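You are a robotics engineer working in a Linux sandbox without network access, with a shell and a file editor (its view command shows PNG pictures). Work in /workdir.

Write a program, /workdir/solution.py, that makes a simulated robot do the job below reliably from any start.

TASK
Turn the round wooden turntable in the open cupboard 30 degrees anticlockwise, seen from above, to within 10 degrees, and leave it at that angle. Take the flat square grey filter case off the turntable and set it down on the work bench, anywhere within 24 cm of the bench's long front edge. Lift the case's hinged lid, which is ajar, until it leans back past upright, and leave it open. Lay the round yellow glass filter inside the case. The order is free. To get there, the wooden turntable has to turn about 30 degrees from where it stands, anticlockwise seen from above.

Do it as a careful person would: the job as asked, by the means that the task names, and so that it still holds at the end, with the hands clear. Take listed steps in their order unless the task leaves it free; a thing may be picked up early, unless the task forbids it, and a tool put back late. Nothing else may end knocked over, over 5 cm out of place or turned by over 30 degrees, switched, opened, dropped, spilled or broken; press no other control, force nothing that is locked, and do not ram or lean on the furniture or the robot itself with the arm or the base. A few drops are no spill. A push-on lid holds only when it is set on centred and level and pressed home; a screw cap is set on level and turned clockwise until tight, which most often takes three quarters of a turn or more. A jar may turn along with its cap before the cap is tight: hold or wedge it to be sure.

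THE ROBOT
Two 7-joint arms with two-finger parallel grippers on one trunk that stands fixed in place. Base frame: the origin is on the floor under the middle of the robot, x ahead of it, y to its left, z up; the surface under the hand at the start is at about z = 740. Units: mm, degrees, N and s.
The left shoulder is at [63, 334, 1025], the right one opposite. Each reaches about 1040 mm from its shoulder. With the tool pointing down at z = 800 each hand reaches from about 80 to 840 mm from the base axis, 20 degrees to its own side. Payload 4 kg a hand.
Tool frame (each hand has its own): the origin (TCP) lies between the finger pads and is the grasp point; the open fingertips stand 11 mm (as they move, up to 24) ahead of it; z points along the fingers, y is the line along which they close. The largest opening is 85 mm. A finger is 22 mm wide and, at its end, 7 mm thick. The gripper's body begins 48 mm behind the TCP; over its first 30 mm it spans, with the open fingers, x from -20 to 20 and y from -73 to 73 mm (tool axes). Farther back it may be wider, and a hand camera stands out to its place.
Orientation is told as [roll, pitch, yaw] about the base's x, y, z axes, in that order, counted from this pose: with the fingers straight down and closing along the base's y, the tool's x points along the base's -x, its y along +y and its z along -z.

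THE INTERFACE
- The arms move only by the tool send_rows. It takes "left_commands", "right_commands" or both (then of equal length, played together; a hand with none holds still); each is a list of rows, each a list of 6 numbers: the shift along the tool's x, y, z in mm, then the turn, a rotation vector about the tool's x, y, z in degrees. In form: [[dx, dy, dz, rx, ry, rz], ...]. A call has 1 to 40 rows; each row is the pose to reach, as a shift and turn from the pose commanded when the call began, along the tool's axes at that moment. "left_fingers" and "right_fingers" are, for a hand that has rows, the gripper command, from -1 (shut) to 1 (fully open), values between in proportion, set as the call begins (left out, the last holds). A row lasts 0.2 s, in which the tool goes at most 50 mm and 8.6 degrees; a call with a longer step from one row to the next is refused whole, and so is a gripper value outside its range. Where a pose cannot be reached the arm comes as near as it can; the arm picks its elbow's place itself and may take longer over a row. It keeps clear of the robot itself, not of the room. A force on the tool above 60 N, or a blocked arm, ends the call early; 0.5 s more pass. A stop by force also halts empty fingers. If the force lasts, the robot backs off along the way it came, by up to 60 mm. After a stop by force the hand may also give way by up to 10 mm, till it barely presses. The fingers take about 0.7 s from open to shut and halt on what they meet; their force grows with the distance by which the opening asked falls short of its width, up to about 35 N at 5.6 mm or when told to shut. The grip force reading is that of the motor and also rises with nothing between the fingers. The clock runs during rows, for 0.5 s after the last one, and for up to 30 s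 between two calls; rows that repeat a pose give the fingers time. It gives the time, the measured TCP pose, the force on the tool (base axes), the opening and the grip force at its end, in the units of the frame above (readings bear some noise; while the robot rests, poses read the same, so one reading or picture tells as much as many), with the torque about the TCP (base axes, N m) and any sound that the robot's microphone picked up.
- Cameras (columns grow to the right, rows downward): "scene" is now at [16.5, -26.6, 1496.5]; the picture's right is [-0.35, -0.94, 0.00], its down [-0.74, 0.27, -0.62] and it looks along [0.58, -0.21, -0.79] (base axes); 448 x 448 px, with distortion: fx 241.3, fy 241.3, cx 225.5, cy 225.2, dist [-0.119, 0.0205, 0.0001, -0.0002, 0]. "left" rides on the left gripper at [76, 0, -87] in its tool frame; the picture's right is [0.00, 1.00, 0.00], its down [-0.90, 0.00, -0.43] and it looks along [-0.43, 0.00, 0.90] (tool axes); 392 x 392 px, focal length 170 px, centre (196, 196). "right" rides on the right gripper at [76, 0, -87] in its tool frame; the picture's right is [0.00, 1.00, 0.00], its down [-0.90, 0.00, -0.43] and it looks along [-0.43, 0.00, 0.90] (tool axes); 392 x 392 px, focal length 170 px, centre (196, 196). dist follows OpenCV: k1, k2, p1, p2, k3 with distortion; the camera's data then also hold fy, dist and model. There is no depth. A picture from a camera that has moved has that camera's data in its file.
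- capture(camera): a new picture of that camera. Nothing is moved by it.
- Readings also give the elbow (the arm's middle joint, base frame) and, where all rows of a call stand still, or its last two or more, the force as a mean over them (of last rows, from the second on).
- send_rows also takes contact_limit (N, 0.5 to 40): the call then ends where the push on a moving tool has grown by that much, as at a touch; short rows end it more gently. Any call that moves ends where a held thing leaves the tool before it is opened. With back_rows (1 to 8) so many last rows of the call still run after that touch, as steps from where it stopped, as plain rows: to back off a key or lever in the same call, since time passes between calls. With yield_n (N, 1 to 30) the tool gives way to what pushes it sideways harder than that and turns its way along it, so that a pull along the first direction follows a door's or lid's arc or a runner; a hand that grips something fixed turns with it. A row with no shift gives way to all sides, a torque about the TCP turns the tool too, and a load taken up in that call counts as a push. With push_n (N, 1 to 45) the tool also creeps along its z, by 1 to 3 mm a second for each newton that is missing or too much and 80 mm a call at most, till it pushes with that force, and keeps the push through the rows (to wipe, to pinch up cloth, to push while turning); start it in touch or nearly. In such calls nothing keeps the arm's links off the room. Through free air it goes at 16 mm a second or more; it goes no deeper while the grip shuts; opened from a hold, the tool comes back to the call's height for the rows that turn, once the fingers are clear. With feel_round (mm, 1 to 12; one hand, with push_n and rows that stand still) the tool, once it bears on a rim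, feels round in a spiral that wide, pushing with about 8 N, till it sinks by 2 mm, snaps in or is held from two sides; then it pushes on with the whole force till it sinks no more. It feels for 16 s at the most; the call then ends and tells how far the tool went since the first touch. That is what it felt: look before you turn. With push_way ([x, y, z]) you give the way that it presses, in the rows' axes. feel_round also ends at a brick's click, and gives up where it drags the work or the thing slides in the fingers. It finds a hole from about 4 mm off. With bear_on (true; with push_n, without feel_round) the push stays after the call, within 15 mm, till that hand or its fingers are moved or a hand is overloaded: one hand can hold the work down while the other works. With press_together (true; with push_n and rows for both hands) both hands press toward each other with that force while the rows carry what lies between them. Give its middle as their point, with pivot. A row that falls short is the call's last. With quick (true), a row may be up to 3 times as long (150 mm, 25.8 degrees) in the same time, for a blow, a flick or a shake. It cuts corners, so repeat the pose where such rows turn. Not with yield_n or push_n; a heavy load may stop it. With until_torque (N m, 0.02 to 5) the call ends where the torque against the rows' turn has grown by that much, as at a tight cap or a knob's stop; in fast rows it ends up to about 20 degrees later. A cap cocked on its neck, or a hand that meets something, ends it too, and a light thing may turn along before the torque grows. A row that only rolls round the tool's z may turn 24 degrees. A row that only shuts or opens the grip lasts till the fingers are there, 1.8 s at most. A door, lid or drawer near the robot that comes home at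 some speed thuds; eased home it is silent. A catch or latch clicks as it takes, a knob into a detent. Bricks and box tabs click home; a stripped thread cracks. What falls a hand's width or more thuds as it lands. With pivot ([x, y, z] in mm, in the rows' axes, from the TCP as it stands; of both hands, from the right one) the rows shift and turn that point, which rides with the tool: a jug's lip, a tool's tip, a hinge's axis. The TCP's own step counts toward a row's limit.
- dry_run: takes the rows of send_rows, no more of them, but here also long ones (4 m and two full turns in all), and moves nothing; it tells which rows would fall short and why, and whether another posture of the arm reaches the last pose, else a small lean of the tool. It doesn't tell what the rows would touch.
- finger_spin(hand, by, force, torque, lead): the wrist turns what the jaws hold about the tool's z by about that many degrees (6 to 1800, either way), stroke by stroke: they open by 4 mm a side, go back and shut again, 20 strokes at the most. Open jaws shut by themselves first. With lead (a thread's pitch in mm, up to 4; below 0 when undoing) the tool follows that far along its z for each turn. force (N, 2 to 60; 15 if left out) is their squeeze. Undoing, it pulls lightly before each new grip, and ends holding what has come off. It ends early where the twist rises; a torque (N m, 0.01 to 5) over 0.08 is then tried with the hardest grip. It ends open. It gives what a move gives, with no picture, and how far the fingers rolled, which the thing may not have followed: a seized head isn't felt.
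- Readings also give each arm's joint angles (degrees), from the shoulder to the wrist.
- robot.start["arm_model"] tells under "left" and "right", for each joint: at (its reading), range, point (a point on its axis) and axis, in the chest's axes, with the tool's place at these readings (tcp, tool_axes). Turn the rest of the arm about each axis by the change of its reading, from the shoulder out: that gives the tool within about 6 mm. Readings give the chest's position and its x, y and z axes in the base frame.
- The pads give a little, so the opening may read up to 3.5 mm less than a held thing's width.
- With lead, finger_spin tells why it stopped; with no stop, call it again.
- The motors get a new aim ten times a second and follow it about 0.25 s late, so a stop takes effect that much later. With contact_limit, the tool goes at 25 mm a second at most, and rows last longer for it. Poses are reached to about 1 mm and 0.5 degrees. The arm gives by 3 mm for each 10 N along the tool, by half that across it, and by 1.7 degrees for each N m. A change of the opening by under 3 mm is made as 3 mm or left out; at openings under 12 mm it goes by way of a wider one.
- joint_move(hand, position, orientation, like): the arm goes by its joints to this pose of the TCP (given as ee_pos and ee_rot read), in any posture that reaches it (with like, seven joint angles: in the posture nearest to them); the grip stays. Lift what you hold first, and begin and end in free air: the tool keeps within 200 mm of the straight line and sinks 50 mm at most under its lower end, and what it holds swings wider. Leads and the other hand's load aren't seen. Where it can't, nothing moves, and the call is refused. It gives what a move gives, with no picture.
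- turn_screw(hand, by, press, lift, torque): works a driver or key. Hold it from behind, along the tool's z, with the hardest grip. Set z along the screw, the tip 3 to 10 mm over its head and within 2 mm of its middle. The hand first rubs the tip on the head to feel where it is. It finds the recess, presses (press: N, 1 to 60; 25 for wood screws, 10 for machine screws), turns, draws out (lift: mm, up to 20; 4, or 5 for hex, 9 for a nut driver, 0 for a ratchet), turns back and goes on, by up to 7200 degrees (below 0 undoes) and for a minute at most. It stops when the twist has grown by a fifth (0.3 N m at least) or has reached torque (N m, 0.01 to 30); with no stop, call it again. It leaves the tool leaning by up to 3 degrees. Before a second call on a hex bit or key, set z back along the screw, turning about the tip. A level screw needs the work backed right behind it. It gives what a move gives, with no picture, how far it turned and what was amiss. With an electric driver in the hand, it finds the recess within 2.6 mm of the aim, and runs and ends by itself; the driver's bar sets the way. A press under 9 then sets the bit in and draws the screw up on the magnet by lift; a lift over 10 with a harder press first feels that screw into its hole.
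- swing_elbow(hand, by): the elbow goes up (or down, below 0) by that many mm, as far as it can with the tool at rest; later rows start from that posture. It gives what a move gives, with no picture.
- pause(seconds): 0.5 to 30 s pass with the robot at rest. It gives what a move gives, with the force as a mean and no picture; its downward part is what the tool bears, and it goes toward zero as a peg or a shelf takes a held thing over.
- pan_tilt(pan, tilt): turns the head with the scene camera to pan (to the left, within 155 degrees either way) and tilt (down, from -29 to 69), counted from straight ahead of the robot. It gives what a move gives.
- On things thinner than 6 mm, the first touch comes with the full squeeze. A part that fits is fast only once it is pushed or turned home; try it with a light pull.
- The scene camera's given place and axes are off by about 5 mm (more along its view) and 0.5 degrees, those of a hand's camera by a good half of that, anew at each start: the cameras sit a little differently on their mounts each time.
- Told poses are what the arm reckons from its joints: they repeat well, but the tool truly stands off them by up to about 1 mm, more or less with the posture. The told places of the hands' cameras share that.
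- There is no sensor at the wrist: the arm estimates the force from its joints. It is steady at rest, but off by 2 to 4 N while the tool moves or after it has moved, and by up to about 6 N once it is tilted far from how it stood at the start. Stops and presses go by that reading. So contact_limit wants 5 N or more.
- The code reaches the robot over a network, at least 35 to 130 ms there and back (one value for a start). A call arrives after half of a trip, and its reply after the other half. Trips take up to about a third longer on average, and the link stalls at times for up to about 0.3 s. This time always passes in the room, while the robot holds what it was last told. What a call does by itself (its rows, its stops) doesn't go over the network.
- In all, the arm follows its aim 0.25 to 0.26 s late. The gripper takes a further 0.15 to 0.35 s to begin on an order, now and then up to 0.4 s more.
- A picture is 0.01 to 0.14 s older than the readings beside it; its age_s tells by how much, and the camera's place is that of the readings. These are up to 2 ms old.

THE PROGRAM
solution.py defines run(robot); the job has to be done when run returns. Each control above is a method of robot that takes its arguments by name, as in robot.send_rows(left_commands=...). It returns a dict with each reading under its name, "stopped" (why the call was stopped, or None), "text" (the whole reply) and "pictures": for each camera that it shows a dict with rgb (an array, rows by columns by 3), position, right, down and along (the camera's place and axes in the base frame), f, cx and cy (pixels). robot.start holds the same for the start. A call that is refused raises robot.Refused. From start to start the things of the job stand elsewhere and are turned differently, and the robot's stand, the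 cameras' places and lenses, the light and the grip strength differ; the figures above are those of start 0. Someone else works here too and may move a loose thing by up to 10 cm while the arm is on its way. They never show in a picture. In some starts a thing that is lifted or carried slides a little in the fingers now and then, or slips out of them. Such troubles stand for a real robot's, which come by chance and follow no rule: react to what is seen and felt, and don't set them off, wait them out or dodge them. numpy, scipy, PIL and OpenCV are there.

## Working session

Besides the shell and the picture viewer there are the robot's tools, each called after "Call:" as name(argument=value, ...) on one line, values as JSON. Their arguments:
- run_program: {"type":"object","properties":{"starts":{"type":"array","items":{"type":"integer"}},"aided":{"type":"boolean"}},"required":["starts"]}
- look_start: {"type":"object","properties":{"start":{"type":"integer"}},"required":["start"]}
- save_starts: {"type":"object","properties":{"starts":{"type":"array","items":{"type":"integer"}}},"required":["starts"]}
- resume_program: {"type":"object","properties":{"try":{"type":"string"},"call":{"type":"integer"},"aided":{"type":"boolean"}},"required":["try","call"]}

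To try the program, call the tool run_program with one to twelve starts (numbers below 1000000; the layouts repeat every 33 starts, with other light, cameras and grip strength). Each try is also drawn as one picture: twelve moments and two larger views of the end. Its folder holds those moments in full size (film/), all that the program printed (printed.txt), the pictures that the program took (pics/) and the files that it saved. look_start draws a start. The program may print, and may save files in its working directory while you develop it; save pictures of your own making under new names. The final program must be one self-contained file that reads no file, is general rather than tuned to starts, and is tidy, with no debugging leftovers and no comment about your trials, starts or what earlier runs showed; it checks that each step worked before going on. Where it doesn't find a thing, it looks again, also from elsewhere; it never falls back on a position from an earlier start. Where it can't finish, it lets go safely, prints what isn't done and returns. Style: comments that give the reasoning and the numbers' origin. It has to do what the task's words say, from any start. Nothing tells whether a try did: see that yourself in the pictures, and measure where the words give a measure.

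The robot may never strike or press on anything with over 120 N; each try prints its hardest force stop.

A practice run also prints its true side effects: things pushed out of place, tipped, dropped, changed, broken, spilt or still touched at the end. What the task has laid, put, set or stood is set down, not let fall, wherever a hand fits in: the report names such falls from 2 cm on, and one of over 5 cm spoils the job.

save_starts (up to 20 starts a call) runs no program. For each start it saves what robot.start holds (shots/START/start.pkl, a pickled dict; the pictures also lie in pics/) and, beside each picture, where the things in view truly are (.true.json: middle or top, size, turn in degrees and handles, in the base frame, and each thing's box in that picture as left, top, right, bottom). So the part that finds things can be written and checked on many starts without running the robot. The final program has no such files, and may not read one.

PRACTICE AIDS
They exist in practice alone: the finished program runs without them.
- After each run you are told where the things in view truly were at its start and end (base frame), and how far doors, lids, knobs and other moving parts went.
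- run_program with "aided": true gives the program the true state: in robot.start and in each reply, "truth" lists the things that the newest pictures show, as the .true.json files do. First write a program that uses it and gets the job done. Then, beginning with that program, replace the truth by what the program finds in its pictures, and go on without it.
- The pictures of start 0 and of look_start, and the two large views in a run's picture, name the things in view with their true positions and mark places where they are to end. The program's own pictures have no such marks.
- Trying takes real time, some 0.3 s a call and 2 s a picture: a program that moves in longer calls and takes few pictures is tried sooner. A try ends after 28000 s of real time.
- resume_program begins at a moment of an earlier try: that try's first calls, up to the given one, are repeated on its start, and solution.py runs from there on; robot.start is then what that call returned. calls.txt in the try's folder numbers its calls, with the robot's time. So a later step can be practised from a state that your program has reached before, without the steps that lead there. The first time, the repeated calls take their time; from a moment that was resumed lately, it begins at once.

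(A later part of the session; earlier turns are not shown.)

Call:
run_program(starts=[266,267,268,269,270,272,273,274,275,277,281,282])

```text
start 266: the program ran to its end; ended at 301 s after 144 calls; force stops 0; side effects: none; picture: runs/060_start266/film.png
truly, at the start (base frame, mm): wooden turntable middle [910.0, -140.0, 973.0], turned to -0.0 degrees (shut 0.0, open 360.0); grey filter case middle [834.0, -35.0, 990.0], turned -135.0 degrees; bench front strip top [315.0, 50.0, 740.0], turned -90.0 degrees; grey filter case lid middle [838.0, -38.0, 1020.0], turned to 24.6 degrees (shut 0.0, open 125.0); yellow filter middle [234.0, 153.0, 743.0], turned 10.0 degrees; grey filter case top [835.0, -35.0, 986.0], turned -135.0 degrees; wide-angle lens front cap middle [482.0, 118.0, 841.0], turned -70.0 degrees; cupboard wing latch middle [540.0, -495.0, 1172.0], turned to 90.0 degrees (shut 0.0, open 90.0); wide-angle lens focus ring middle [482.0, 118.0, 804.0], turned to 0.0 degrees (shut 0.0, open 120.0); wide-angle lens middle [482.0, 118.0, 792.0], turned -70.0 degrees
truly, at the end (base frame, mm): wooden turntable middle [910.0, -140.0, 973.0], turned to 29.2 degrees (shut 0.0, open 360.0); grey filter case middle [353.0, -254.0, 747.0], turned -179.0 degrees; bench front strip top [315.0, 50.0, 740.0], turned -90.0 degrees; grey filter case lid middle [354.0, -328.0, 797.0], turned to 118.4 degrees (shut 0.0, open 125.0); yellow filter middle [352.0, -257.0, 747.0], turned 14.0 degrees; grey filter case top [353.0, -255.0, 743.0], turned -179.0 degrees; ultra-wide lens front cap middle [480.0, -20.0, 799.0], turned -115.0 degrees; right cupboard door middle [646.0, -405.0, 990.0], turned to 128.0 degrees (shut 0.0,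 open 128.0); ultra-wide lens focus ring middle [480.0, -20.0, 787.0], turned to 0.0 degrees (shut 0.0, open 120.0); ultra-wide lens middle [480.0, -20.0, 771.0], turned -115.0 degrees; ultra-wide lens aperture ring middle [480.0, -20.0, 760.0], turned to 0.0 degrees (shut 0.0, open 51.0); rear lens cap middle [480.0, -20.0, 747.0], turned -115.0 degrees; reportage lens front cap middle [572.0, 50.0, 829.0], turned -82.0 degrees; camera battery middle [506.0, -541.0, 750.0], turned -70.0 degrees; wide-angle lens front cap middle [482.0, 118.0, 841.0], turned -70.0 degrees
truly, parts that move: wooden turntable turns from 0 (shut) to 360 (open) degrees: -0 at the start, -0 to 29.2 on the way, 29.2 at the end; grey filter case lid turns from 0 (shut) to 125 (open) degrees: 24.6 at the start, 20.4 to 118.5 on the way, 118.4 at the end; cupboard wing latch turns from 0 (shut) to 90 (open) degrees: 90 at the start, 90 to 90 on the way, 90 at the end; wide-angle lens focus ring turns from 0 (shut) to 120 (open) degrees: 0 at the start, 0 to 0 on the way, 0 at the end; right cupboard door turns from 0 (shut) to 128 (open) degrees: 128 at the start, 128 to 128 on the way, 128 at the end; telephoto lens aperture ring turns from 0 (shut) to 51 (open) degrees: 0 at the start, 0 to 0 on the way, 0 at the end; telephoto lens focus ring turns from 0 (shut) to 120 (open) degrees: 0 at the start, 0 to 0 on the way, 0 at the end; portrait lens focus ring turns from 0 (shut) to 120 (open) degrees: 0 at the start, 0 to 0 on the way, 0 at the end
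setting the case on the bench: stopped in row 14 (right hand): the held thing left the tool; the commanded pose is now the measured one
laying the filter in the case: the filter is no longer where it was
Done: turntable at 29 degrees, lid at 122 degrees.

start 267: the program ran to its end; ended at 299 s after 130 calls; force stops 0; side effects: none; picture: runs/060_start267/film.png
truly, at the start (base frame, mm): wooden turntable middle [960.0, -190.0, 973.0], turned to -0.0 degrees (shut 0.0, open 360.0); grey filter case middle [884.0, -85.0, 990.0], turned -135.0 degrees; bench front strip top [365.0, 0.0, 740.0], turned -90.0 degrees; grey filter case lid middle [888.0, -88.0, 1020.0], turned to 24.6 degrees (shut 0.0, open 125.0); yellow filter middle [336.0, 115.0, 743.0], turned -27.0 degrees; grey filter case top [885.0, -85.0, 986.0], turned -135.0 degrees; wide-angle lens front cap middle [532.0, 68.0, 841.0], turned -70.0 degrees; wide-angle lens focus ring middle [532.0, 68.0, 804.0], turned to 0.0 degrees (shut 0.0, open 120.0)
truly, at the end (base frame, mm): wooden turntable middle [960.0, -190.0, 973.0], turned to 30.1 degrees (shut 0.0, open 360.0); grey filter case middle [328.0, -275.0, 747.0], turned -167.0 degrees; bench front strip top [365.0, 0.0, 740.0], turned -90.0 degrees; grey filter case lid middle [345.0, -346.0, 797.0], turned to 118.5 degrees (shut 0.0, open 125.0); yellow filter middle [329.0, -278.0, 747.0], turned 154.0 degrees; grey filter case top [328.0, -276.0, 743.0], turned -167.0 degrees; ultra-wide lens front cap middle [530.0, -70.0, 799.0], turned -115.0 degrees; ultra-wide lens focus ring middle [530.0, -70.0, 787.0], turned to 0.0 degrees (shut 0.0, open 120.0); ultra-wide lens middle [530.0, -70.0, 771.0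], turned -115.0 degrees; ultra-wide lens aperture ring middle [530.0, -70.0, 760.0], turned to 0.0 degrees (shut 0.0, open 51.0); right cupboard door middle [696.0, -455.0, 990.0], turned to 128.0 degrees (shut 0.0, open 128.0); wide-angle lens front cap middle [532.0, 68.0, 841.0], turned -70.0 degrees; reportage lens front cap middle [622.0, 0.0, 829.0], turned -82.0 degrees; wide-angle lens focus ring middle [532.0, 68.0, 804.0], turned to 0.0 degrees (shut 0.0, open 120.0); reportage lens focus ring middle [622.0, 0.0, 799.0], turned to 0.0 degrees (shut 0.0, open 120.0); wide-angle lens middle [532.0, 68.0, 792.0], turned -70.0 degrees
truly, parts that move: wooden turntable turns from 0 (shut) to 360 (open) degrees: -0 at the start, -0 to 30.1 on the way, 30.1 at the end; grey filter case lid turns from 0 (shut) to 125 (open) degrees: 24.6 at the start, 24.5 to 118.7 on the way, 118.5 at the end; wide-angle lens focus ring turns from 0 (shut) to 120 (open) degrees: 0 at the start, 0 to 0 on the way, 0 at the end; cupboard wing latch turns from 0 (shut) to 90 (open) degrees: 90 at the start, 90 to 90 on the way, 90 at the end; right cupboard door turns from 0 (shut) to 128 (open) degrees: 128 at the start, 128 to 128 on the way, 128 at the end; telephoto lens aperture ring turns from 0 (shut) to 51 (open) degrees: 0 at the start, 0 to 0 on the way, 0 at the end; portrait lens focus ring turns from 0 (shut) to 120 (open) degrees: 0 at the start, 0 to 0 on the way, 0 at the end; telephoto lens focus ring turns from 0 (shut) to 120 (open) degrees: 0 at the start, 0 to 0 on the way, 0 at the end
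setting the case on the bench: stopped in row 1 (right hand): the held thing left the tool; the commanded pose is now the measured one
setting the case on the bench: the case is no longer where it was
Done: turntable at 30 degrees, lid at 120 degrees.

start 268: the program ran to its end; ended at 217 s after 103 calls; force stops 0; side effects: none; picture: runs/060_start268/film.png
truly, at the start (base frame, mm): wooden turntable middle [960.0, -240.0, 973.0], turned to -0.0 degrees (shut 0.0, open 360.0); grey filter case middle [884.0, -135.0, 990.0], turned -135.0 degrees; bench front strip top [365.0, -50.0, 740.0], turned -90.0 degrees; grey filter case lid middle [888.0, -138.0, 1020.0], turned to 24.6 degrees (shut 0.0, open 125.0); yellow filter middle [414.0, 63.0, 743.0], turned -134.0 degrees; grey filter case top [885.0, -135.0, 986.0], turned -135.0 degrees; wide-angle lens front cap middle [532.0, 18.0, 841.0], turned -70.0 degrees; wide-angle lens focus ring middle [532.0, 18.0, 804.0], turned to 0.0 degrees (shut 0.0, open 120.0); wide-angle lens middle [532.0, 18.0, 792.0], turned -70.0 degrees
truly, at the end (base frame, mm): wooden turntable middle [960.0, -240.0, 973.0], turned to 30.2 degrees (shut 0.0, open 360.0); grey filter case middle [405.0, -259.0, 747.0], turned -180.0 degrees; bench front strip top [365.0, -50.0, 740.0], turned -90.0 degrees; grey filter case lid middle [406.0, -332.0, 798.0], turned to 118.0 degrees (shut 0.0, open 125.0); yellow filter middle [405.0, -260.0, 747.0], turned -44.0 degrees; grey filter case top [405.0, -260.0, 743.0], turned -180.0 degrees; ultra-wide lens front cap middle [530.0, -120.0, 799.0], turned -115.0 degrees; ultra-wide lens focus ring middle [530.0, -120.0, 787.0], turned to 0.0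 degrees (shut 0.0, open 120.0); ultra-wide lens middle [530.0, -120.0, 771.0], turned -115.0 degrees; ultra-wide lens aperture ring middle [530.0, -120.0, 760.0], turned to 0.0 degrees (shut 0.0, open 51.0); wide-angle lens front cap middle [532.0, 18.0, 841.0], turned -70.0 degrees; reportage lens front cap middle [622.0, -50.0, 829.0], turned -82.0 degrees; wide-angle lens focus ring middle [532.0, 18.0, 804.0], turned to 0.0 degrees (shut 0.0, open 120.0); wide-angle lens middle [532.0, 18.0, 792.0], turned -70.0 degrees; reportage lens focus ring middle [622.0, -50.0, 799.0], turned to 0.0 degrees (shut 0.0, open 120.0); reportage lens middle [622.0, -50.0, 786.0], turned -82.0 degrees
truly, parts that move: wooden turntable turns from 0 (shut) to 360 (open) degrees: -0 at the start, -0 to 30.2 on the way, 30.2 at the end; grey filter case lid turns from 0 (shut) to 125 (open) degrees: 24.6 at the start, 24.4 to 118.1 on the way, 118 at the end; wide-angle lens focus ring turns from 0 (shut) to 120 (open) degrees: 0 at the start, 0 to 0 on the way, 0 at the end; cupboard wing latch turns from 0 (shut) to 90 (open) degrees: 90 at the start, 90 to 90 on the way, 90 at the end; right cupboard door turns from 0 (shut) to 128 (open) degrees: 128 at the start, 128 to 128 on the way, 128 at the end; ultra-wide lens focus ring turns from 0 (shut) to 120 (open) degrees: 0 at the start, 0 to 0 on the way, 0 at the end; ultra-wide lens aperture ring turns from 0 (shut) to 51 (open) degrees: 0 at the start, 0 to 0 on the way, 0 at the end; reportage lens focus ring turns from 0 (shut) to 120 (open) degrees: 0 at the start, 0 to 0 on the way, 0 at the end
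Done: turntable at 30 degrees, lid at 122 degrees.

start 269: the program ran to its end; ended at 214 s after 93 calls; force stops 0; side effects: none; picture: runs/060_start269/film.png
truly, at the start (base frame, mm): wooden turntable middle [910.0, -190.0, 973.0], turned to -0.0 degrees (shut 0.0, open 360.0); grey filter case middle [834.0, -85.0, 990.0], turned -135.0 degrees; bench front strip top [315.0, 0.0, 740.0], turned -90.0 degrees; grey filter case lid middle [838.0, -88.0, 1020.0], turned to 24.6 degrees (shut 0.0, open 125.0); yellow filter middle [313.0, 110.0, 743.0], turned 78.0 degrees; grey filter case top [835.0, -85.0, 986.0], turned -135.0 degrees; wide-angle lens front cap middle [482.0, 68.0, 841.0], turned -70.0 degrees; cupboard wing latch middle [540.0, -545.0, 1172.0], turned to 90.0 degrees (shut 0.0, open 90.0); ultra-wide lens front cap middle [480.0, -70.0, 799.0], turned -115.0 degrees; wide-angle lens focus ring middle [482.0, 68.0, 804.0], turned to 0.0 degrees (shut 0.0, open 120.0)
truly, at the end (base frame, mm): wooden turntable middle [910.0, -189.0, 973.0], turned to 30.7 degrees (shut 0.0, open 360.0); grey filter case middle [352.0, -257.0, 747.0], turned 180.0 degrees; bench front strip top [315.0, 0.0, 740.0], turned -90.0 degrees; grey filter case lid middle [352.0, -330.0, 798.0], turned to 117.9 degrees (shut 0.0, open 125.0); yellow filter middle [352.0, -258.0, 747.0], turned 78.0 degrees; grey filter case top [352.0, -258.0, 743.0], turned 180.0 degrees; ultra-wide lens front cap middle [480.0, -70.0, 799.0], turned -115.0 degrees; ultra-wide lens focus ring middle [480.0, -70.0, 787.0], turned to 0.0 degrees (shut 0.0, open 120.0); ultra-wide lens middle [480.0, -70.0, 771.0], turned -115.0 degrees; ultra-wide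 lens aperture ring middle [480.0, -70.0, 760.0], turned to 0.0 degrees (shut 0.0, open 51.0); right cupboard door middle [646.0, -455.0, 990.0], turned to 128.0 degrees (shut 0.0, open 128.0); cupboard wing latch middle [540.0, -545.0, 1172.0], turned to 90.0 degrees (shut 0.0, open 90.0); wide-angle lens front cap middle [482.0, 68.0, 841.0], turned -70.0 degrees; reportage lens front cap middle [572.0, 0.0, 829.0], turned -82.0 degrees; wide-angle lens focus ring middle [482.0, 68.0, 804.0], turned to 0.0 degrees (shut 0.0, open 120.0); reportage lens focus ring middle [572.0, 0.0, 799.0], turned to 0.0 degrees (shut 0.0, open 120.0)
truly, parts that move: wooden turntable turns from 0 (shut) to 360 (open) degrees: -0 at the start, -0 to 30.7 on the way, 30.7 at the end; grey filter case lid turns from 0 (shut) to 125 (open) degrees: 24.6 at the start, 24.4 to 118.1 on the way, 117.9 at the end; cupboard wing latch turns from 0 (shut) to 90 (open) degrees: 90 at the start, 90 to 90 on the way, 90 at the end; wide-angle lens focus ring turns from 0 (shut) to 120 (open) degrees: 0 at the start, 0 to 0 on the way, 0 at the end; right cupboard door turns from 0 (shut) to 128 (open) degrees: 128 at the start, 128 to 128 on the way, 128 at the end; telephoto lens aperture ring turns from 0 (shut) to 51 (open) degrees: 0 at the start, 0 to 0 on the way, 0 at the end; portrait lens focus ring turns from 0 (shut) to 120 (open) degrees: 0 at the start, 0 to 0 on the way, 0 at the end; telephoto lens focus ring turns from 0 (shut) to 120 (open) degrees: 0 at the start, 0 to 0 on the way, 0 at the end
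Done: turntable at 30 degrees, lid at 122 degrees.

start 270: the program ran to its end; ended at 272 s after 120 calls; force stops 0; side effects: none; picture: runs/060_start270/film.png
truly, at the start (base frame, mm): wooden turntable middle [910.0, -190.0, 973.0], turned to -0.0 degrees (shut 0.0, open 360.0); grey filter case middle [834.0, -85.0, 990.0], turned -135.0 degrees; bench front strip top [315.0, 0.0, 740.0], turned -90.0 degrees; grey filter case lid middle [838.0, -88.0, 1020.0], turned to 24.6 degrees (shut 0.0, open 125.0); yellow filter middle [286.0, 96.0, 743.0], turned -161.0 degrees; grey filter case top [835.0, -85.0, 986.0], turned -135.0 degrees; wide-angle lens front cap middle [482.0, 68.0, 841.0], turned -70.0 degrees; cupboard wing latch middle [540.0, -545.0, 1172.0], turned to 90.0 degrees (shut 0.0, open 90.0); wide-angle lens focus ring middle [482.0, 68.0, 804.0], turned to 0.0 degrees (shut 0.0, open 120.0); wide-angle lens middle [482.0, 68.0, 792.0], turned -70.0 degrees
truly, at the end (base frame, mm): wooden turntable middle [910.0, -189.0, 973.0], turned to 30.3 degrees (shut 0.0, open 360.0); grey filter case middle [358.0, -258.0, 747.0], turned -179.0 degrees; bench front strip top [315.0, 0.0, 740.0], turned -90.0 degrees; grey filter case lid middle [359.0, -332.0, 797.0], turned to 118.9 degrees (shut 0.0, open 125.0); yellow filter middle [358.0, -259.0, 747.0], turned -160.0 degrees; grey filter case top [358.0, -259.0, 743.0], turned -179.0 degrees; ultra-wide lens front cap middle [480.0, -70.0, 799.0], turned -115.0 degrees; ultra-wide lens focus ring middle [480.0, -70.0, 787.0], turned to 0.0 degrees (shut 0.0, open 120.0); ultra-wide lens middle [480.0, -70.0, 771.0], turned -115.0 degrees; ultra-wide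 lens aperture ring middle [480.0, -70.0, 760.0], turned to 0.0 degrees (shut 0.0, open 51.0); right cupboard door middle [646.0, -455.0, 990.0], turned to 128.0 degrees (shut 0.0, open 128.0); wide-angle lens front cap middle [482.0, 68.0, 841.0], turned -70.0 degrees; reportage lens front cap middle [572.0, 0.0, 829.0], turned -82.0 degrees; wide-angle lens focus ring middle [482.0, 68.0, 804.0], turned to 0.0 degrees (shut 0.0, open 120.0); reportage lens focus ring middle [572.0, 0.0, 799.0], turned to 0.0 degrees (shut 0.0, open 120.0); wide-angle lens middle [482.0, 68.0, 792.0], turned -70.0 degrees
truly, parts that move: wooden turntable turns from 0 (shut) to 360 (open) degrees: -0 at the start, -0 to 30.3 on the way, 30.3 at the end; grey filter case lid turns from 0 (shut) to 125 (open) degrees: 24.6 at the start, 21.6 to 118.9 on the way, 118.9 at the end; cupboard wing latch turns from 0 (shut) to 90 (open) degrees: 90 at the start, 90 to 90 on the way, 90 at the end; wide-angle lens focus ring turns from 0 (shut) to 120 (open) degrees: 0 at the start, 0 to 0 on the way, 0 at the end; right cupboard door turns from 0 (shut) to 128 (open) degrees: 128 at the start, 128 to 128 on the way, 128 at the end; telephoto lens aperture ring turns from 0 (shut) to 51 (open) degrees: 0 at the start, 0 to 0 on the way, 0 at the end; telephoto lens focus ring turns from 0 (shut) to 120 (open) degrees: 0 at the start, 0 to 0 on the way, 0 at the end; portrait lens focus ring turns from 0 (shut) to 120 (open) degrees: 0 at the start, 0 to 0 on the way, 0 at the end
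opening the lid: the case is no longer where it was
Done: turntable at 30 degrees, lid at 122 degrees.

start 272: the program ran to its end; ended at 543 s after 167 calls; force stops 0; side effects: none; picture: runs/060_start272/film.png
truly, at the start (base frame, mm): wooden turntable middle [910.0, -190.0, 973.0], turned to -0.0 degrees (shut 0.0, open 360.0); grey filter case middle [834.0, -85.0, 990.0], turned -135.0 degrees; bench front strip top [315.0, 0.0, 740.0], turned -90.0 degrees; grey filter case lid middle [838.0, -88.0, 1020.0], turned to 24.6 degrees (shut 0.0, open 125.0); yellow filter middle [260.0, 101.0, 743.0], turned -91.0 degrees; grey filter case top [835.0, -85.0, 986.0], turned -135.0 degrees; wide-angle lens front cap middle [482.0, 68.0, 841.0], turned -70.0 degrees; cupboard wing latch middle [540.0, -545.0, 1172.0], turned to 90.0 degrees (shut 0.0, open 90.0); wide-angle lens focus ring middle [482.0, 68.0, 804.0], turned to 0.0 degrees (shut 0.0, open 120.0); wide-angle lens middle [482.0, 68.0, 792.0], turned -70.0 degrees; ultra-wide lens front cap middle [480.0, -70.0, 799.0], turned -115.0 degrees
truly, at the end (base frame, mm): wooden turntable middle [910.0, -190.0, 973.0], turned to 30.4 degrees (shut 0.0, open 360.0); grey filter case middle [349.0, -261.0, 747.0], turned -179.0 degrees; bench front strip top [315.0, 0.0, 740.0], turned -90.0 degrees; grey filter case lid middle [350.0, -334.0, 798.0], turned to 117.8 degrees (shut 0.0, open 125.0); yellow filter middle [349.0, -262.0, 747.0], turned -85.0 degrees; grey filter case top [349.0, -261.0, 743.0], turned -179.0 degrees; ultra-wide lens front cap middle [480.0, -70.0, 799.0], turned -115.0 degrees; ultra-wide lens focus ring middle [480.0, -70.0, 787.0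], turned to 0.0 degrees (shut 0.0, open 120.0); ultra-wide lens middle [480.0, -70.0, 771.0], turned -115.0 degrees; right cupboard door middle [646.0, -455.0, 990.0], turned to 128.0 degrees (shut 0.0, open 128.0); wide-angle lens front cap middle [482.0, 68.0, 841.0], turned -70.0 degrees; reportage lens front cap middle [572.0, 0.0, 829.0], turned -82.0 degrees; wide-angle lens focus ring middle [482.0, 68.0, 804.0], turned to 0.0 degrees (shut 0.0, open 120.0); reportage lens focus ring middle [572.0, 0.0, 799.0], turned to 0.0 degrees (shut 0.0, open 120.0); wide-angle lens middle [482.0, 68.0, 792.0], turned -70.0 degrees; reportage lens middle [572.0, 0.0, 786.0], turned -82.0 degrees
truly, parts that move: wooden turntable turns from 0 (shut) to 360 (open) degrees: -0 at the start, -0 to 30.4 on the way, 30.4 at the end; grey filter case lid turns from 0 (shut) to 125 (open) degrees: 24.6 at the start, 2.6 to 117.9 on the way, 117.8 at the end; cupboard wing latch turns from 0 (shut) to 90 (open) degrees: 90 at the start, 90 to 90 on the way, 90 at the end; wide-angle lens focus ring turns from 0 (shut) to 120 (open) degrees: 0 at the start, 0 to 0 on the way, 0 at the end; right cupboard door turns from 0 (shut) to 128 (open) degrees: 128 at the start, 128 to 128 on the way, 128 at the end; telephoto lens aperture ring turns from 0 (shut) to 51 (open) degrees: 0 at the start, 0 to 0 on the way, 0 at the end; telephoto lens focus ring turns from 0 (shut) to 120 (open) degrees: 0 at the start, 0 to 0 on the way, 0 at the end; portrait lens focus ring turns from 0 (shut) to 120 (open) degrees: 0 at the start, 0 to 0 on the way, 0 at the end
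setting the case on the bench: stopped in row 6 (right hand): the held thing left the tool; the commanded pose is now the measured one
laying the filter in the case: the filter is no longer where it was
Done: turntable at 30 degrees, lid at 119 degrees.

start 273: the program ran to its end; ended at 236 s after 111 calls; force stops 0; side effects: none; picture: runs/060_start273/film.png
truly, at the start (base frame, mm): wooden turntable middle [910.0, -140.0, 973.0], turned to -0.0 degrees (shut 0.0, open 360.0); grey filter case middle [834.0, -35.0, 990.0], turned -135.0 degrees; bench front strip top [315.0, 50.0, 740.0], turned -90.0 degrees; grey filter case lid middle [838.0, -38.0, 1020.0], turned to 24.6 degrees (shut 0.0, open 125.0); yellow filter middle [285.0, 156.0, 743.0], turned 175.0 degrees; grey filter case top [835.0, -35.0, 986.0], turned -135.0 degrees; wide-angle lens front cap middle [482.0, 118.0, 841.0], turned -70.0 degrees; cupboard wing latch middle [540.0, -495.0, 1172.0], turned to 90.0 degrees (shut 0.0, open 90.0); wide-angle lens focus ring middle [482.0, 118.0, 804.0], turned to 0.0 degrees (shut 0.0, open 120.0); wide-angle lens middle [482.0, 118.0, 792.0], turned -70.0 degrees; reportage lens front cap middle [572.0, 50.0, 829.0], turned -82.0 degrees
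truly, at the end (base frame, mm): wooden turntable middle [910.0, -140.0, 973.0], turned to 29.1 degrees (shut 0.0, open 360.0); grey filter case middle [355.0, -260.0, 747.0], turned 180.0 degrees; bench front strip top [315.0, 50.0, 740.0], turned -90.0 degrees; grey filter case lid middle [355.0, -333.0, 798.0], turned to 118.0 degrees (shut 0.0, open 125.0); yellow filter middle [355.0, -262.0, 747.0], turned 173.0 degrees; grey filter case top [355.0, -261.0, 743.0], turned 180.0 degrees; ultra-wide lens front cap middle [480.0, -20.0, 799.0], turned -115.0 degrees; right cupboard door middle [646.0, -405.0, 990.0], turned to 128.0 degrees (shut 0.0, open 128.0); ultra-wide lens focus ring middle [480.0, -20.0, 787.0], turned to 0.0 degrees (shut 0.0, open 120.0); ultra-wide lens middle [480.0, -20.0, 771.0], turned -115.0 degrees; ultra-wide lens aperture ring middle [480.0, -20.0, 760.0], turned to 0.0 degrees (shut 0.0, open 51.0); reportage lens front cap middle [572.0, 50.0, 829.0], turned -82.0 degrees; camera battery middle [506.0, -541.0, 750.0], turned -70.0 degrees; wide-angle lens front cap middle [482.0, 118.0, 841.0], turned -70.0 degrees
truly, parts that move: wooden turntable turns from 0 (shut) to 360 (open) degrees: -0 at the start, -0 to 29.1 on the way, 29.1 at the end; grey filter case lid turns from 0 (shut) to 125 (open) degrees: 24.6 at the start, 23.9 to 118.4 on the way, 118 at the end; cupboard wing latch turns from 0 (shut) to 90 (open) degrees: 90 at the start, 90 to 90 on the way, 90 at the end; wide-angle lens focus ring turns from 0 (shut) to 120 (open) degrees: 0 at the start, 0 to 0 on the way, 0 at the end; right cupboard door turns from 0 (shut) to 128 (open) degrees: 128 at the start, 128 to 128 on the way, 128 at the end; telephoto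 lens aperture ring turns from 0 (shut) to 51 (open) degrees: 0 at the start, 0 to 0 on the way, 0 at the end; telephoto lens focus ring turns from 0 (shut) to 120 (open) degrees: 0 at the start, 0 to 0 on the way, 0 at the end; ultra-wide lens focus ring turns from 0 (shut) to 120 (open) degrees: 0 at the start, 0 to 0 on the way, 0 at the end
laying the filter in the case: the filter is no longer where it was
Done: turntable at 29 degrees, lid at 119 degrees.

start 274: the program ran to its end; ended at 258 s after 117 calls; force stops 0; side effects: none; picture: runs/060_start274/film.png
truly, at the start (base frame, mm): wooden turntable middle [910.0, -140.0, 973.0], turned to -0.0 degrees (shut 0.0, open 360.0); grey filter case middle [834.0, -35.0, 990.0], turned -135.0 degrees; bench front strip top [315.0, 50.0, 740.0], turned -90.0 degrees; grey filter case lid middle [838.0, -38.0, 1020.0], turned to 24.6 degrees (shut 0.0, open 125.0); yellow filter middle [252.0, 169.0, 743.0], turned 141.0 degrees; grey filter case top [835.0, -35.0, 986.0], turned -135.0 degrees; wide-angle lens front cap middle [482.0, 118.0, 841.0], turned -70.0 degrees; cupboard wing latch middle [540.0, -495.0, 1172.0], turned to 90.0 degrees (shut 0.0, open 90.0); wide-angle lens focus ring middle [482.0, 118.0, 804.0], turned to 0.0 degrees (shut 0.0, open 120.0); wide-angle lens middle [482.0, 118.0, 792.0], turned -70.0 degrees; reportage lens front cap middle [572.0, 50.0, 829.0], turned -82.0 degrees; ultra-wide lens front cap middle [480.0, -20.0, 799.0], turned -115.0 degrees
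truly, at the end (base frame, mm): wooden turntable middle [910.0, -140.0, 973.0], turned to 29.5 degrees (shut 0.0, open 360.0); grey filter case middle [353.0, -258.0, 747.0], turned -180.0 degrees; bench front strip top [315.0, 50.0, 740.0], turned -90.0 degrees; grey filter case lid middle [353.0, -331.0, 798.0], turned to 118.2 degrees (shut 0.0, open 125.0); yellow filter middle [352.0, -259.0, 747.0], turned 142.0 degrees; grey filter case top [353.0, -258.0, 743.0], turned -180.0 degrees; ultra-wide lens front cap middle [480.0, -20.0, 799.0], turned -115.0 degrees; ultra-wide lens focus ring middle [480.0, -20.0, 787.0], turned to 0.0 degrees (shut 0.0, open 120.0); right cupboard door middle [646.0, -405.0, 990.0], turned to 128.0 degrees (shut 0.0, open 128.0); ultra-wide lens middle [480.0, -20.0, 771.0], turned -115.0 degrees; ultra-wide lens aperture ring middle [480.0, -20.0, 760.0], turned to 0.0 degrees (shut 0.0, open 51.0); reportage lens front cap middle [572.0, 50.0, 829.0], turned -82.0 degrees; camera battery middle [506.0, -541.0, 750.0], turned -70.0 degrees; wide-angle lens front cap middle [482.0, 118.0, 841.0], turned -70.0 degrees
truly, parts that move: wooden turntable turns from 0 (shut) to 360 (open) degrees: -0 at the start, -0 to 29.5 on the way, 29.5 at the end; grey filter case lid turns from 0 (shut) to 125 (open) degrees: 24.6 at the start, 20.6 to 118.6 on the way, 118.2 at the end; cupboard wing latch turns from 0 (shut) to 90 (open) degrees: 90 at the start, 90 to 90 on the way, 90 at the end; wide-angle lens focus ring turns from 0 (shut) to 120 (open) degrees: 0 at the start, 0 to 0 on the way, 0 at the end; right cupboard door turns from 0 (shut) to 128 (open) degrees: 128 at the start, 128 to 128 on the way, 128 at the end;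 telephoto lens aperture ring turns from 0 (shut) to 51 (open) degrees: 0 at the start, 0 to 0 on the way, 0 at the end; telephoto lens focus ring turns from 0 (shut) to 120 (open) degrees: 0 at the start, 0 to 0 on the way, 0 at the end; portrait lens focus ring turns from 0 (shut) to 120 (open) degrees: 0 at the start, 0 to 0 on the way, 0 at the end
opening the lid: the case is no longer where it was
Done: turntable at 30 degrees, lid at 121 degrees.

start 275: the program ran to its end; ended at 270 s after 128 calls; force stops 0; side effects: none; picture: runs/060_start275/film.png
truly, at the start (base frame, mm): wooden turntable middle [910.0, -240.0, 973.0], turned to -0.0 degrees (shut 0.0, open 360.0); grey filter case middle [834.0, -135.0, 990.0], turned -135.0 degrees; bench front strip top [315.0, -50.0, 740.0], turned -90.0 degrees; grey filter case lid middle [838.0, -138.0, 1020.0], turned to 24.6 degrees (shut 0.0, open 125.0); yellow filter middle [282.0, 70.0, 743.0], turned 23.0 degrees; grey filter case top [835.0, -135.0, 986.0], turned -135.0 degrees; wide-angle lens front cap middle [482.0, 18.0, 841.0], turned -70.0 degrees; wide-angle lens focus ring middle [482.0, 18.0, 804.0], turned to 0.0 degrees (shut 0.0, open 120.0); wide-angle lens middle [482.0, 18.0, 792.0], turned -70.0 degrees; reportage lens front cap middle [572.0, -50.0, 829.0], turned -82.0 degrees
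truly, at the end (base frame, mm): wooden turntable middle [910.0, -240.0, 973.0], turned to 29.3 degrees (shut 0.0, open 360.0); grey filter case middle [356.0, -256.0, 747.0], turned -180.0 degrees; bench front strip top [315.0, -50.0, 740.0], turned -90.0 degrees; grey filter case lid middle [357.0, -329.0, 798.0], turned to 118.0 degrees (shut 0.0, open 125.0); yellow filter middle [356.0, -258.0, 747.0], turned 22.0 degrees; grey filter case top [356.0, -257.0, 743.0], turned -180.0 degrees; ultra-wide lens front cap middle [480.0, -120.0, 799.0], turned -115.0 degrees; ultra-wide lens focus ring middle [480.0, -120.0, 787.0], turned to 0.0 degrees (shut 0.0, open 120.0); ultra-wide lens middle [480.0, -120.0, 771.0], turned -115.0 degrees; ultra-wide lens aperture ring middle [480.0, -120.0, 760.0], turned to 0.0 degrees (shut 0.0, open 51.0); wide-angle lens front cap middle [482.0, 18.0, 841.0], turned -70.0 degrees; reportage lens front cap middle [572.0, -50.0, 829.0], turned -82.0 degrees; wide-angle lens focus ring middle [482.0, 18.0, 804.0], turned to 0.0 degrees (shut 0.0, open 120.0); wide-angle lens middle [482.0, 18.0, 792.0], turned -70.0 degrees; reportage lens focus ring middle [572.0, -50.0, 799.0], turned to 0.0 degrees (shut 0.0, open 120.0); reportage lens middle [572.0, -50.0, 786.0], turned -82.0 degrees
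truly, parts that move: wooden turntable turns from 0 (shut) to 360 (open) degrees: -0 at the start, -0 to 29.3 on the way, 29.3 at the end; grey filter case lid turns from 0 (shut) to 125 (open) degrees: 24.6 at the start, 24.6 to 118.1 on the way, 118 at the end; wide-angle lens focus ring turns from 0 (shut) to 120 (open) degrees: 0 at the start, 0 to 0 on the way, 0 at the end; cupboard wing latch turns from 0 (shut) to 90 (open) degrees: 90 at the start, 90 to 90 on the way, 90 at the end; right cupboard door turns from 0 (shut) to 128 (open) degrees: 128 at the start, 128 to 128 on the way, 128 at the end; telephoto lens aperture ring turns from 0 (shut) to 51 (open) degrees: 0 at the start, 0 to 0 on the way, 0 at the end; telephoto lens focus ring turns from 0 (shut) to 120 (open) degrees: 0 at the start, 0 to 0 on the way, 0 at the end; portrait lens focus ring turns from 0 (shut) to 120 (open) degrees: 0 at the start, 0 to 0 on the way, 0 at the end
setting the case on the bench: stopped in row 37 (right hand): the held thing left the tool; the commanded pose is now the measured one
Done: turntable at 29 degrees, lid at 121 degrees.

start 277: the program ran to its end; ended at 217 s after 102 calls; force stops 0; side effects: none; picture: runs/060_start277/film.png
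truly, at the start (base frame, mm): wooden turntable middle [910.0, -190.0, 973.0], turned to -0.0 degrees (shut 0.0, open 360.0); grey filter case middle [834.0, -85.0, 990.0], turned -135.0 degrees; bench front strip top [315.0, 0.0, 740.0], turned -90.0 degrees; grey filter case lid middle [838.0, -88.0, 1020.0], turned to 24.6 degrees (shut 0.0, open 125.0); yellow filter middle [249.0, 101.0, 743.0], turned -2.0 degrees; grey filter case top [835.0, -85.0, 986.0], turned -135.0 degrees; wide-angle lens front cap middle [482.0, 68.0, 841.0], turned -70.0 degrees; cupboard wing latch middle [540.0, -545.0, 1172.0], turned to 90.0 degrees (shut 0.0, open 90.0); wide-angle lens focus ring middle [482.0, 68.0, 804.0], turned to 0.0 degrees (shut 0.0, open 120.0); wide-angle lens middle [482.0, 68.0, 792.0], turned -70.0 degrees
truly, at the end (base frame, mm): wooden turntable middle [910.0, -190.0, 973.0], turned to 29.0 degrees (shut 0.0, open 360.0); grey filter case middle [359.0, -256.0, 747.0], turned -179.0 degrees; bench front strip top [315.0, 0.0, 740.0], turned -90.0 degrees; grey filter case lid middle [359.0, -329.0, 797.0], turned to 118.6 degrees (shut 0.0, open 125.0); yellow filter middle [358.0, -259.0, 747.0], turned -2.0 degrees; grey filter case top [359.0, -257.0, 743.0], turned -179.0 degrees; ultra-wide lens front cap middle [480.0, -70.0, 799.0], turned -115.0 degrees; ultra-wide lens focus ring middle [480.0, -70.0, 787.0], turned to 0.0 degrees (shut 0.0, open 120.0); ultra-wide lens middle [480.0, -70.0, 771.0], turned -115.0 degrees; ultra-wide lens aperture ring middle [480.0, -70.0, 760.0], turned to 0.0 degrees (shut 0.0, open 51.0); right cupboard door middle [646.0, -455.0, 990.0], turned to 128.0 degrees (shut 0.0, open 128.0); wide-angle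 lens front cap middle [482.0, 68.0, 841.0], turned -70.0 degrees; reportage lens front cap middle [572.0, 0.0, 829.0], turned -82.0 degrees; wide-angle lens focus ring middle [482.0, 68.0, 804.0], turned to 0.0 degrees (shut 0.0, open 120.0); reportage lens focus ring middle [572.0, 0.0, 799.0], turned to 0.0 degrees (shut 0.0, open 120.0); wide-angle lens middle [482.0, 68.0, 792.0], turned -70.0 degrees
truly, parts that move: wooden turntable turns from 0 (shut) to 360 (open) degrees: -0 at the start, -0 to 29 on the way, 29 at the end; grey filter case lid turns from 0 (shut) to 125 (open) degrees: 24.6 at the start, 24.3 to 118.7 on the way, 118.6 at the end; cupboard wing latch turns from 0 (shut) to 90 (open) degrees: 90 at the start, 90 to 90 on the way, 90 at the end; wide-angle lens focus ring turns from 0 (shut) to 120 (open) degrees: 0 at the start, 0 to 0 on the way, 0 at the end; right cupboard door turns from 0 (shut) to 128 (open) degrees: 128 at the start, 128 to 128 on the way, 128 at the end; telephoto lens aperture ring turns from 0 (shut) to 51 (open) degrees: 0 at the start, 0 to 0 on the way, 0 at the end; telephoto lens focus ring turns from 0 (shut) to 120 (open) degrees: 0 at the start, 0 to 0 on the way, 0 at the end; portrait lens focus ring turns from 0 (shut) to 120 (open) degrees: 0 at the start, 0 to 0 on the way, 0 at the end
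Done: turntable at 29 degrees, lid at 123 degrees.

start 281: the program ran to its end; ended at 202 s after 93 calls; force stops 0; side effects: none; picture: runs/060_start281/film.png
truly, at the start (base frame, mm): wooden turntable middle [910.0, -240.0, 973.0], turned to -0.0 degrees (shut 0.0, open 360.0); grey filter case middle [834.0, -135.0, 990.0], turned -135.0 degrees; bench front strip top [315.0, -50.0, 740.0], turned -90.0 degrees; grey filter case lid middle [838.0, -138.0, 1020.0], turned to 24.6 degrees (shut 0.0, open 125.0); yellow filter middle [226.0, 29.0, 743.0], turned -176.0 degrees; grey filter case top [835.0, -135.0, 986.0], turned -135.0 degrees; wide-angle lens front cap middle [482.0, 18.0, 841.0], turned -70.0 degrees; wide-angle lens focus ring middle [482.0, 18.0, 804.0], turned to 0.0 degrees (shut 0.0, open 120.0); wide-angle lens middle [482.0, 18.0, 792.0], turned -70.0 degrees; reportage lens front cap middle [572.0, -50.0, 829.0], turned -82.0 degrees; cupboard wing latch middle [540.0, -595.0, 1172.0], turned to 90.0 degrees (shut 0.0, open 90.0)
truly, at the end (base frame, mm): wooden turntable middle [910.0, -240.0, 973.0], turned to 29.0 degrees (shut 0.0, open 360.0); grey filter case middle [359.0, -259.0, 747.0], turned -180.0 degrees; bench front strip top [315.0, -50.0, 740.0], turned -90.0 degrees; grey filter case lid middle [359.0, -332.0, 798.0], turned to 118.1 degrees (shut 0.0, open 125.0); yellow filter middle [359.0, -261.0, 747.0], turned -176.0 degrees; grey filter case top [359.0, -260.0, 743.0], turned -180.0 degrees; ultra-wide lens front cap middle [480.0, -120.0, 799.0], turned -115.0 degrees; ultra-wide lens focus ring middle [480.0, -120.0, 787.0], turned to 0.0 degrees (shut 0.0, open 120.0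); ultra-wide lens middle [480.0, -120.0, 771.0], turned -115.0 degrees; ultra-wide lens aperture ring middle [480.0, -120.0, 760.0], turned to 0.0 degrees (shut 0.0, open 51.0); wide-angle lens front cap middle [482.0, 18.0, 841.0], turned -70.0 degrees; reportage lens front cap middle [572.0, -50.0, 829.0], turned -82.0 degrees; wide-angle lens focus ring middle [482.0, 18.0, 804.0], turned to 0.0 degrees (shut 0.0, open 120.0); wide-angle lens middle [482.0, 18.0, 792.0], turned -70.0 degrees; reportage lens focus ring middle [572.0, -50.0, 799.0], turned to 0.0 degrees (shut 0.0, open 120.0); reportage lens middle [572.0, -50.0, 786.0], turned -82.0 degrees
truly, parts that move: wooden turntable turns from 0 (shut) to 360 (open) degrees: -0 at the start, -0.1 to 29 on the way, 29 at the end; grey filter case lid turns from 0 (shut) to 125 (open) degrees: 24.6 at the start, 23.8 to 118.1 on the way, 118.1 at the end; wide-angle lens focus ring turns from 0 (shut) to 120 (open) degrees: 0 at the start, 0 to 0 on the way, 0 at the end; cupboard wing latch turns from 0 (shut) to 90 (open) degrees: 90 at the start, 90 to 90 on the way, 90 at the end; right cupboard door turns from 0 (shut) to 128 (open) degrees: 128 at the start, 128 to 128 on the way, 128 at the end; ultra-wide lens focus ring turns from 0 (shut) to 120 (open) degrees: 0 at the start, 0 to 0 on the way, 0 at the end; reportage lens focus ring turns from 0 (shut) to 120 (open) degrees: 0 at the start, 0 to 0 on the way, 0 at the end; portrait lens focus ring turns from 0 (shut) to 120 (open) degrees: 0 at the start, 0 to 0 on the way, 0 at the end
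Done: turntable at 29 degrees, lid at 121 degrees.

start 282: the program ran to its end; ended at 204 s after 92 calls; force stops 0; side effects: none; picture: runs/060_start282/film.png
truly, at the start (base frame, mm): wooden turntable middle [910.0, -140.0, 973.0], turned to -0.0 degrees (shut 0.0, open 360.0); grey filter case middle [834.0, -34.0, 990.0], turned -135.0 degrees; bench front strip top [315.0, 50.0, 740.0], turned -90.0 degrees; grey filter case lid middle [838.0, -38.0, 1020.0], turned to 24.6 degrees (shut 0.0, open 125.0); yellow filter middle [259.0, 146.0, 743.0], turned 56.0 degrees; grey filter case top [835.0, -35.0, 986.0], turned -135.0 degrees; cupboard wing latch middle [540.0, -495.0, 1172.0], turned to 90.0 degrees (shut 0.0, open 90.0); wide-angle lens front cap middle [482.0, 118.0, 841.0], turned -70.0 degrees; wide-angle lens focus ring middle [482.0, 118.0, 804.0], turned to 0.0 degrees (shut 0.0, open 120.0); wide-angle lens middle [482.0, 118.0, 792.0], turned -70.0 degrees; reportage lens front cap middle [572.0, 50.0, 829.0], turned -82.0 degrees; right cupboard door middle [646.0, -405.0, 990.0], turned to 128.0 degrees (shut 0.0, open 128.0); ultra-wide lens front cap middle [480.0, -20.0, 799.0], turned -115.0 degrees
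truly, at the end (base frame, mm): wooden turntable middle [910.0, -140.0, 973.0], turned to 29.2 degrees (shut 0.0, open 360.0); grey filter case middle [355.0, -256.0, 747.0], turned -180.0 degrees; bench front strip top [315.0, 50.0, 740.0], turned -90.0 degrees; grey filter case lid middle [356.0, -330.0, 797.0], turned to 118.5 degrees (shut 0.0, open 125.0); yellow filter middle [354.0, -259.0, 747.0], turned 55.0 degrees; grey filter case top [355.0, -257.0, 743.0], turned -180.0 degrees; ultra-wide lens front cap middle [480.0, -20.0, 799.0], turned -115.0 degrees; right cupboard door middle [646.0, -405.0, 990.0], turned to 128.0 degrees (shut 0.0, open 128.0); ultra-wide lens focus ring middle [480.0, -20.0, 787.0], turned to 0.0 degrees (shut 0.0, open 120.0); ultra-wide lens middle [480.0, -20.0, 771.0], turned -115.0 degrees; ultra-wide lens aperture ring middle [480.0, -20.0, 760.0], turned to 0.0 degrees (shut 0.0, open 51.0); rear lens cap middle [480.0, -20.0, 747.0], turned -115.0 degrees; reportage lens front cap middle [572.0, 50.0, 829.0], turned -82.0 degrees; camera battery middle [506.0, -540.0, 750.0], turned -70.0 degrees; wide-angle lens front cap middle [482.0, 118.0, 841.0], turned -70.0 degrees
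truly, parts that move: wooden turntable turns from 0 (shut) to 360 (open) degrees: -0 at the start, -0 to 29.2 on the way, 29.2 at the end; grey filter case lid turns from 0 (shut) to 125 (open) degrees: 24.6 at the start, 24.2 to 118.5 on the way, 118.5 at the end; cupboard wing latch turns from 0 (shut) to 90 (open) degrees: 90 at the start, 90 to 90 on the way, 90 at the end; wide-angle lens focus ring turns from 0 (shut) to 120 (open) degrees: 0 at the start, 0 to 0 on the way, 0 at the end; right cupboard door turns from 0 (shut) to 128 (open) degrees: 128 at the start, 128 to 128 on the way, 128 at the end; telephoto lens aperture ring turns from 0 (shut) to 51 (open) degrees: 0 at the start, 0 to 0 on the way, 0 at the end; telephoto lens focus ring turns from 0 (shut) to 120 (open) degrees: 0 at the start, 0 to 0 on the way, 0 at the end; ultra-wide lens focus ring turns from 0 (shut) to 120 (open) degrees: 0 at the start, 0 to 0 on the way, 0 at the end
Done: turntable at 30 degrees, lid at 121 degrees.
```

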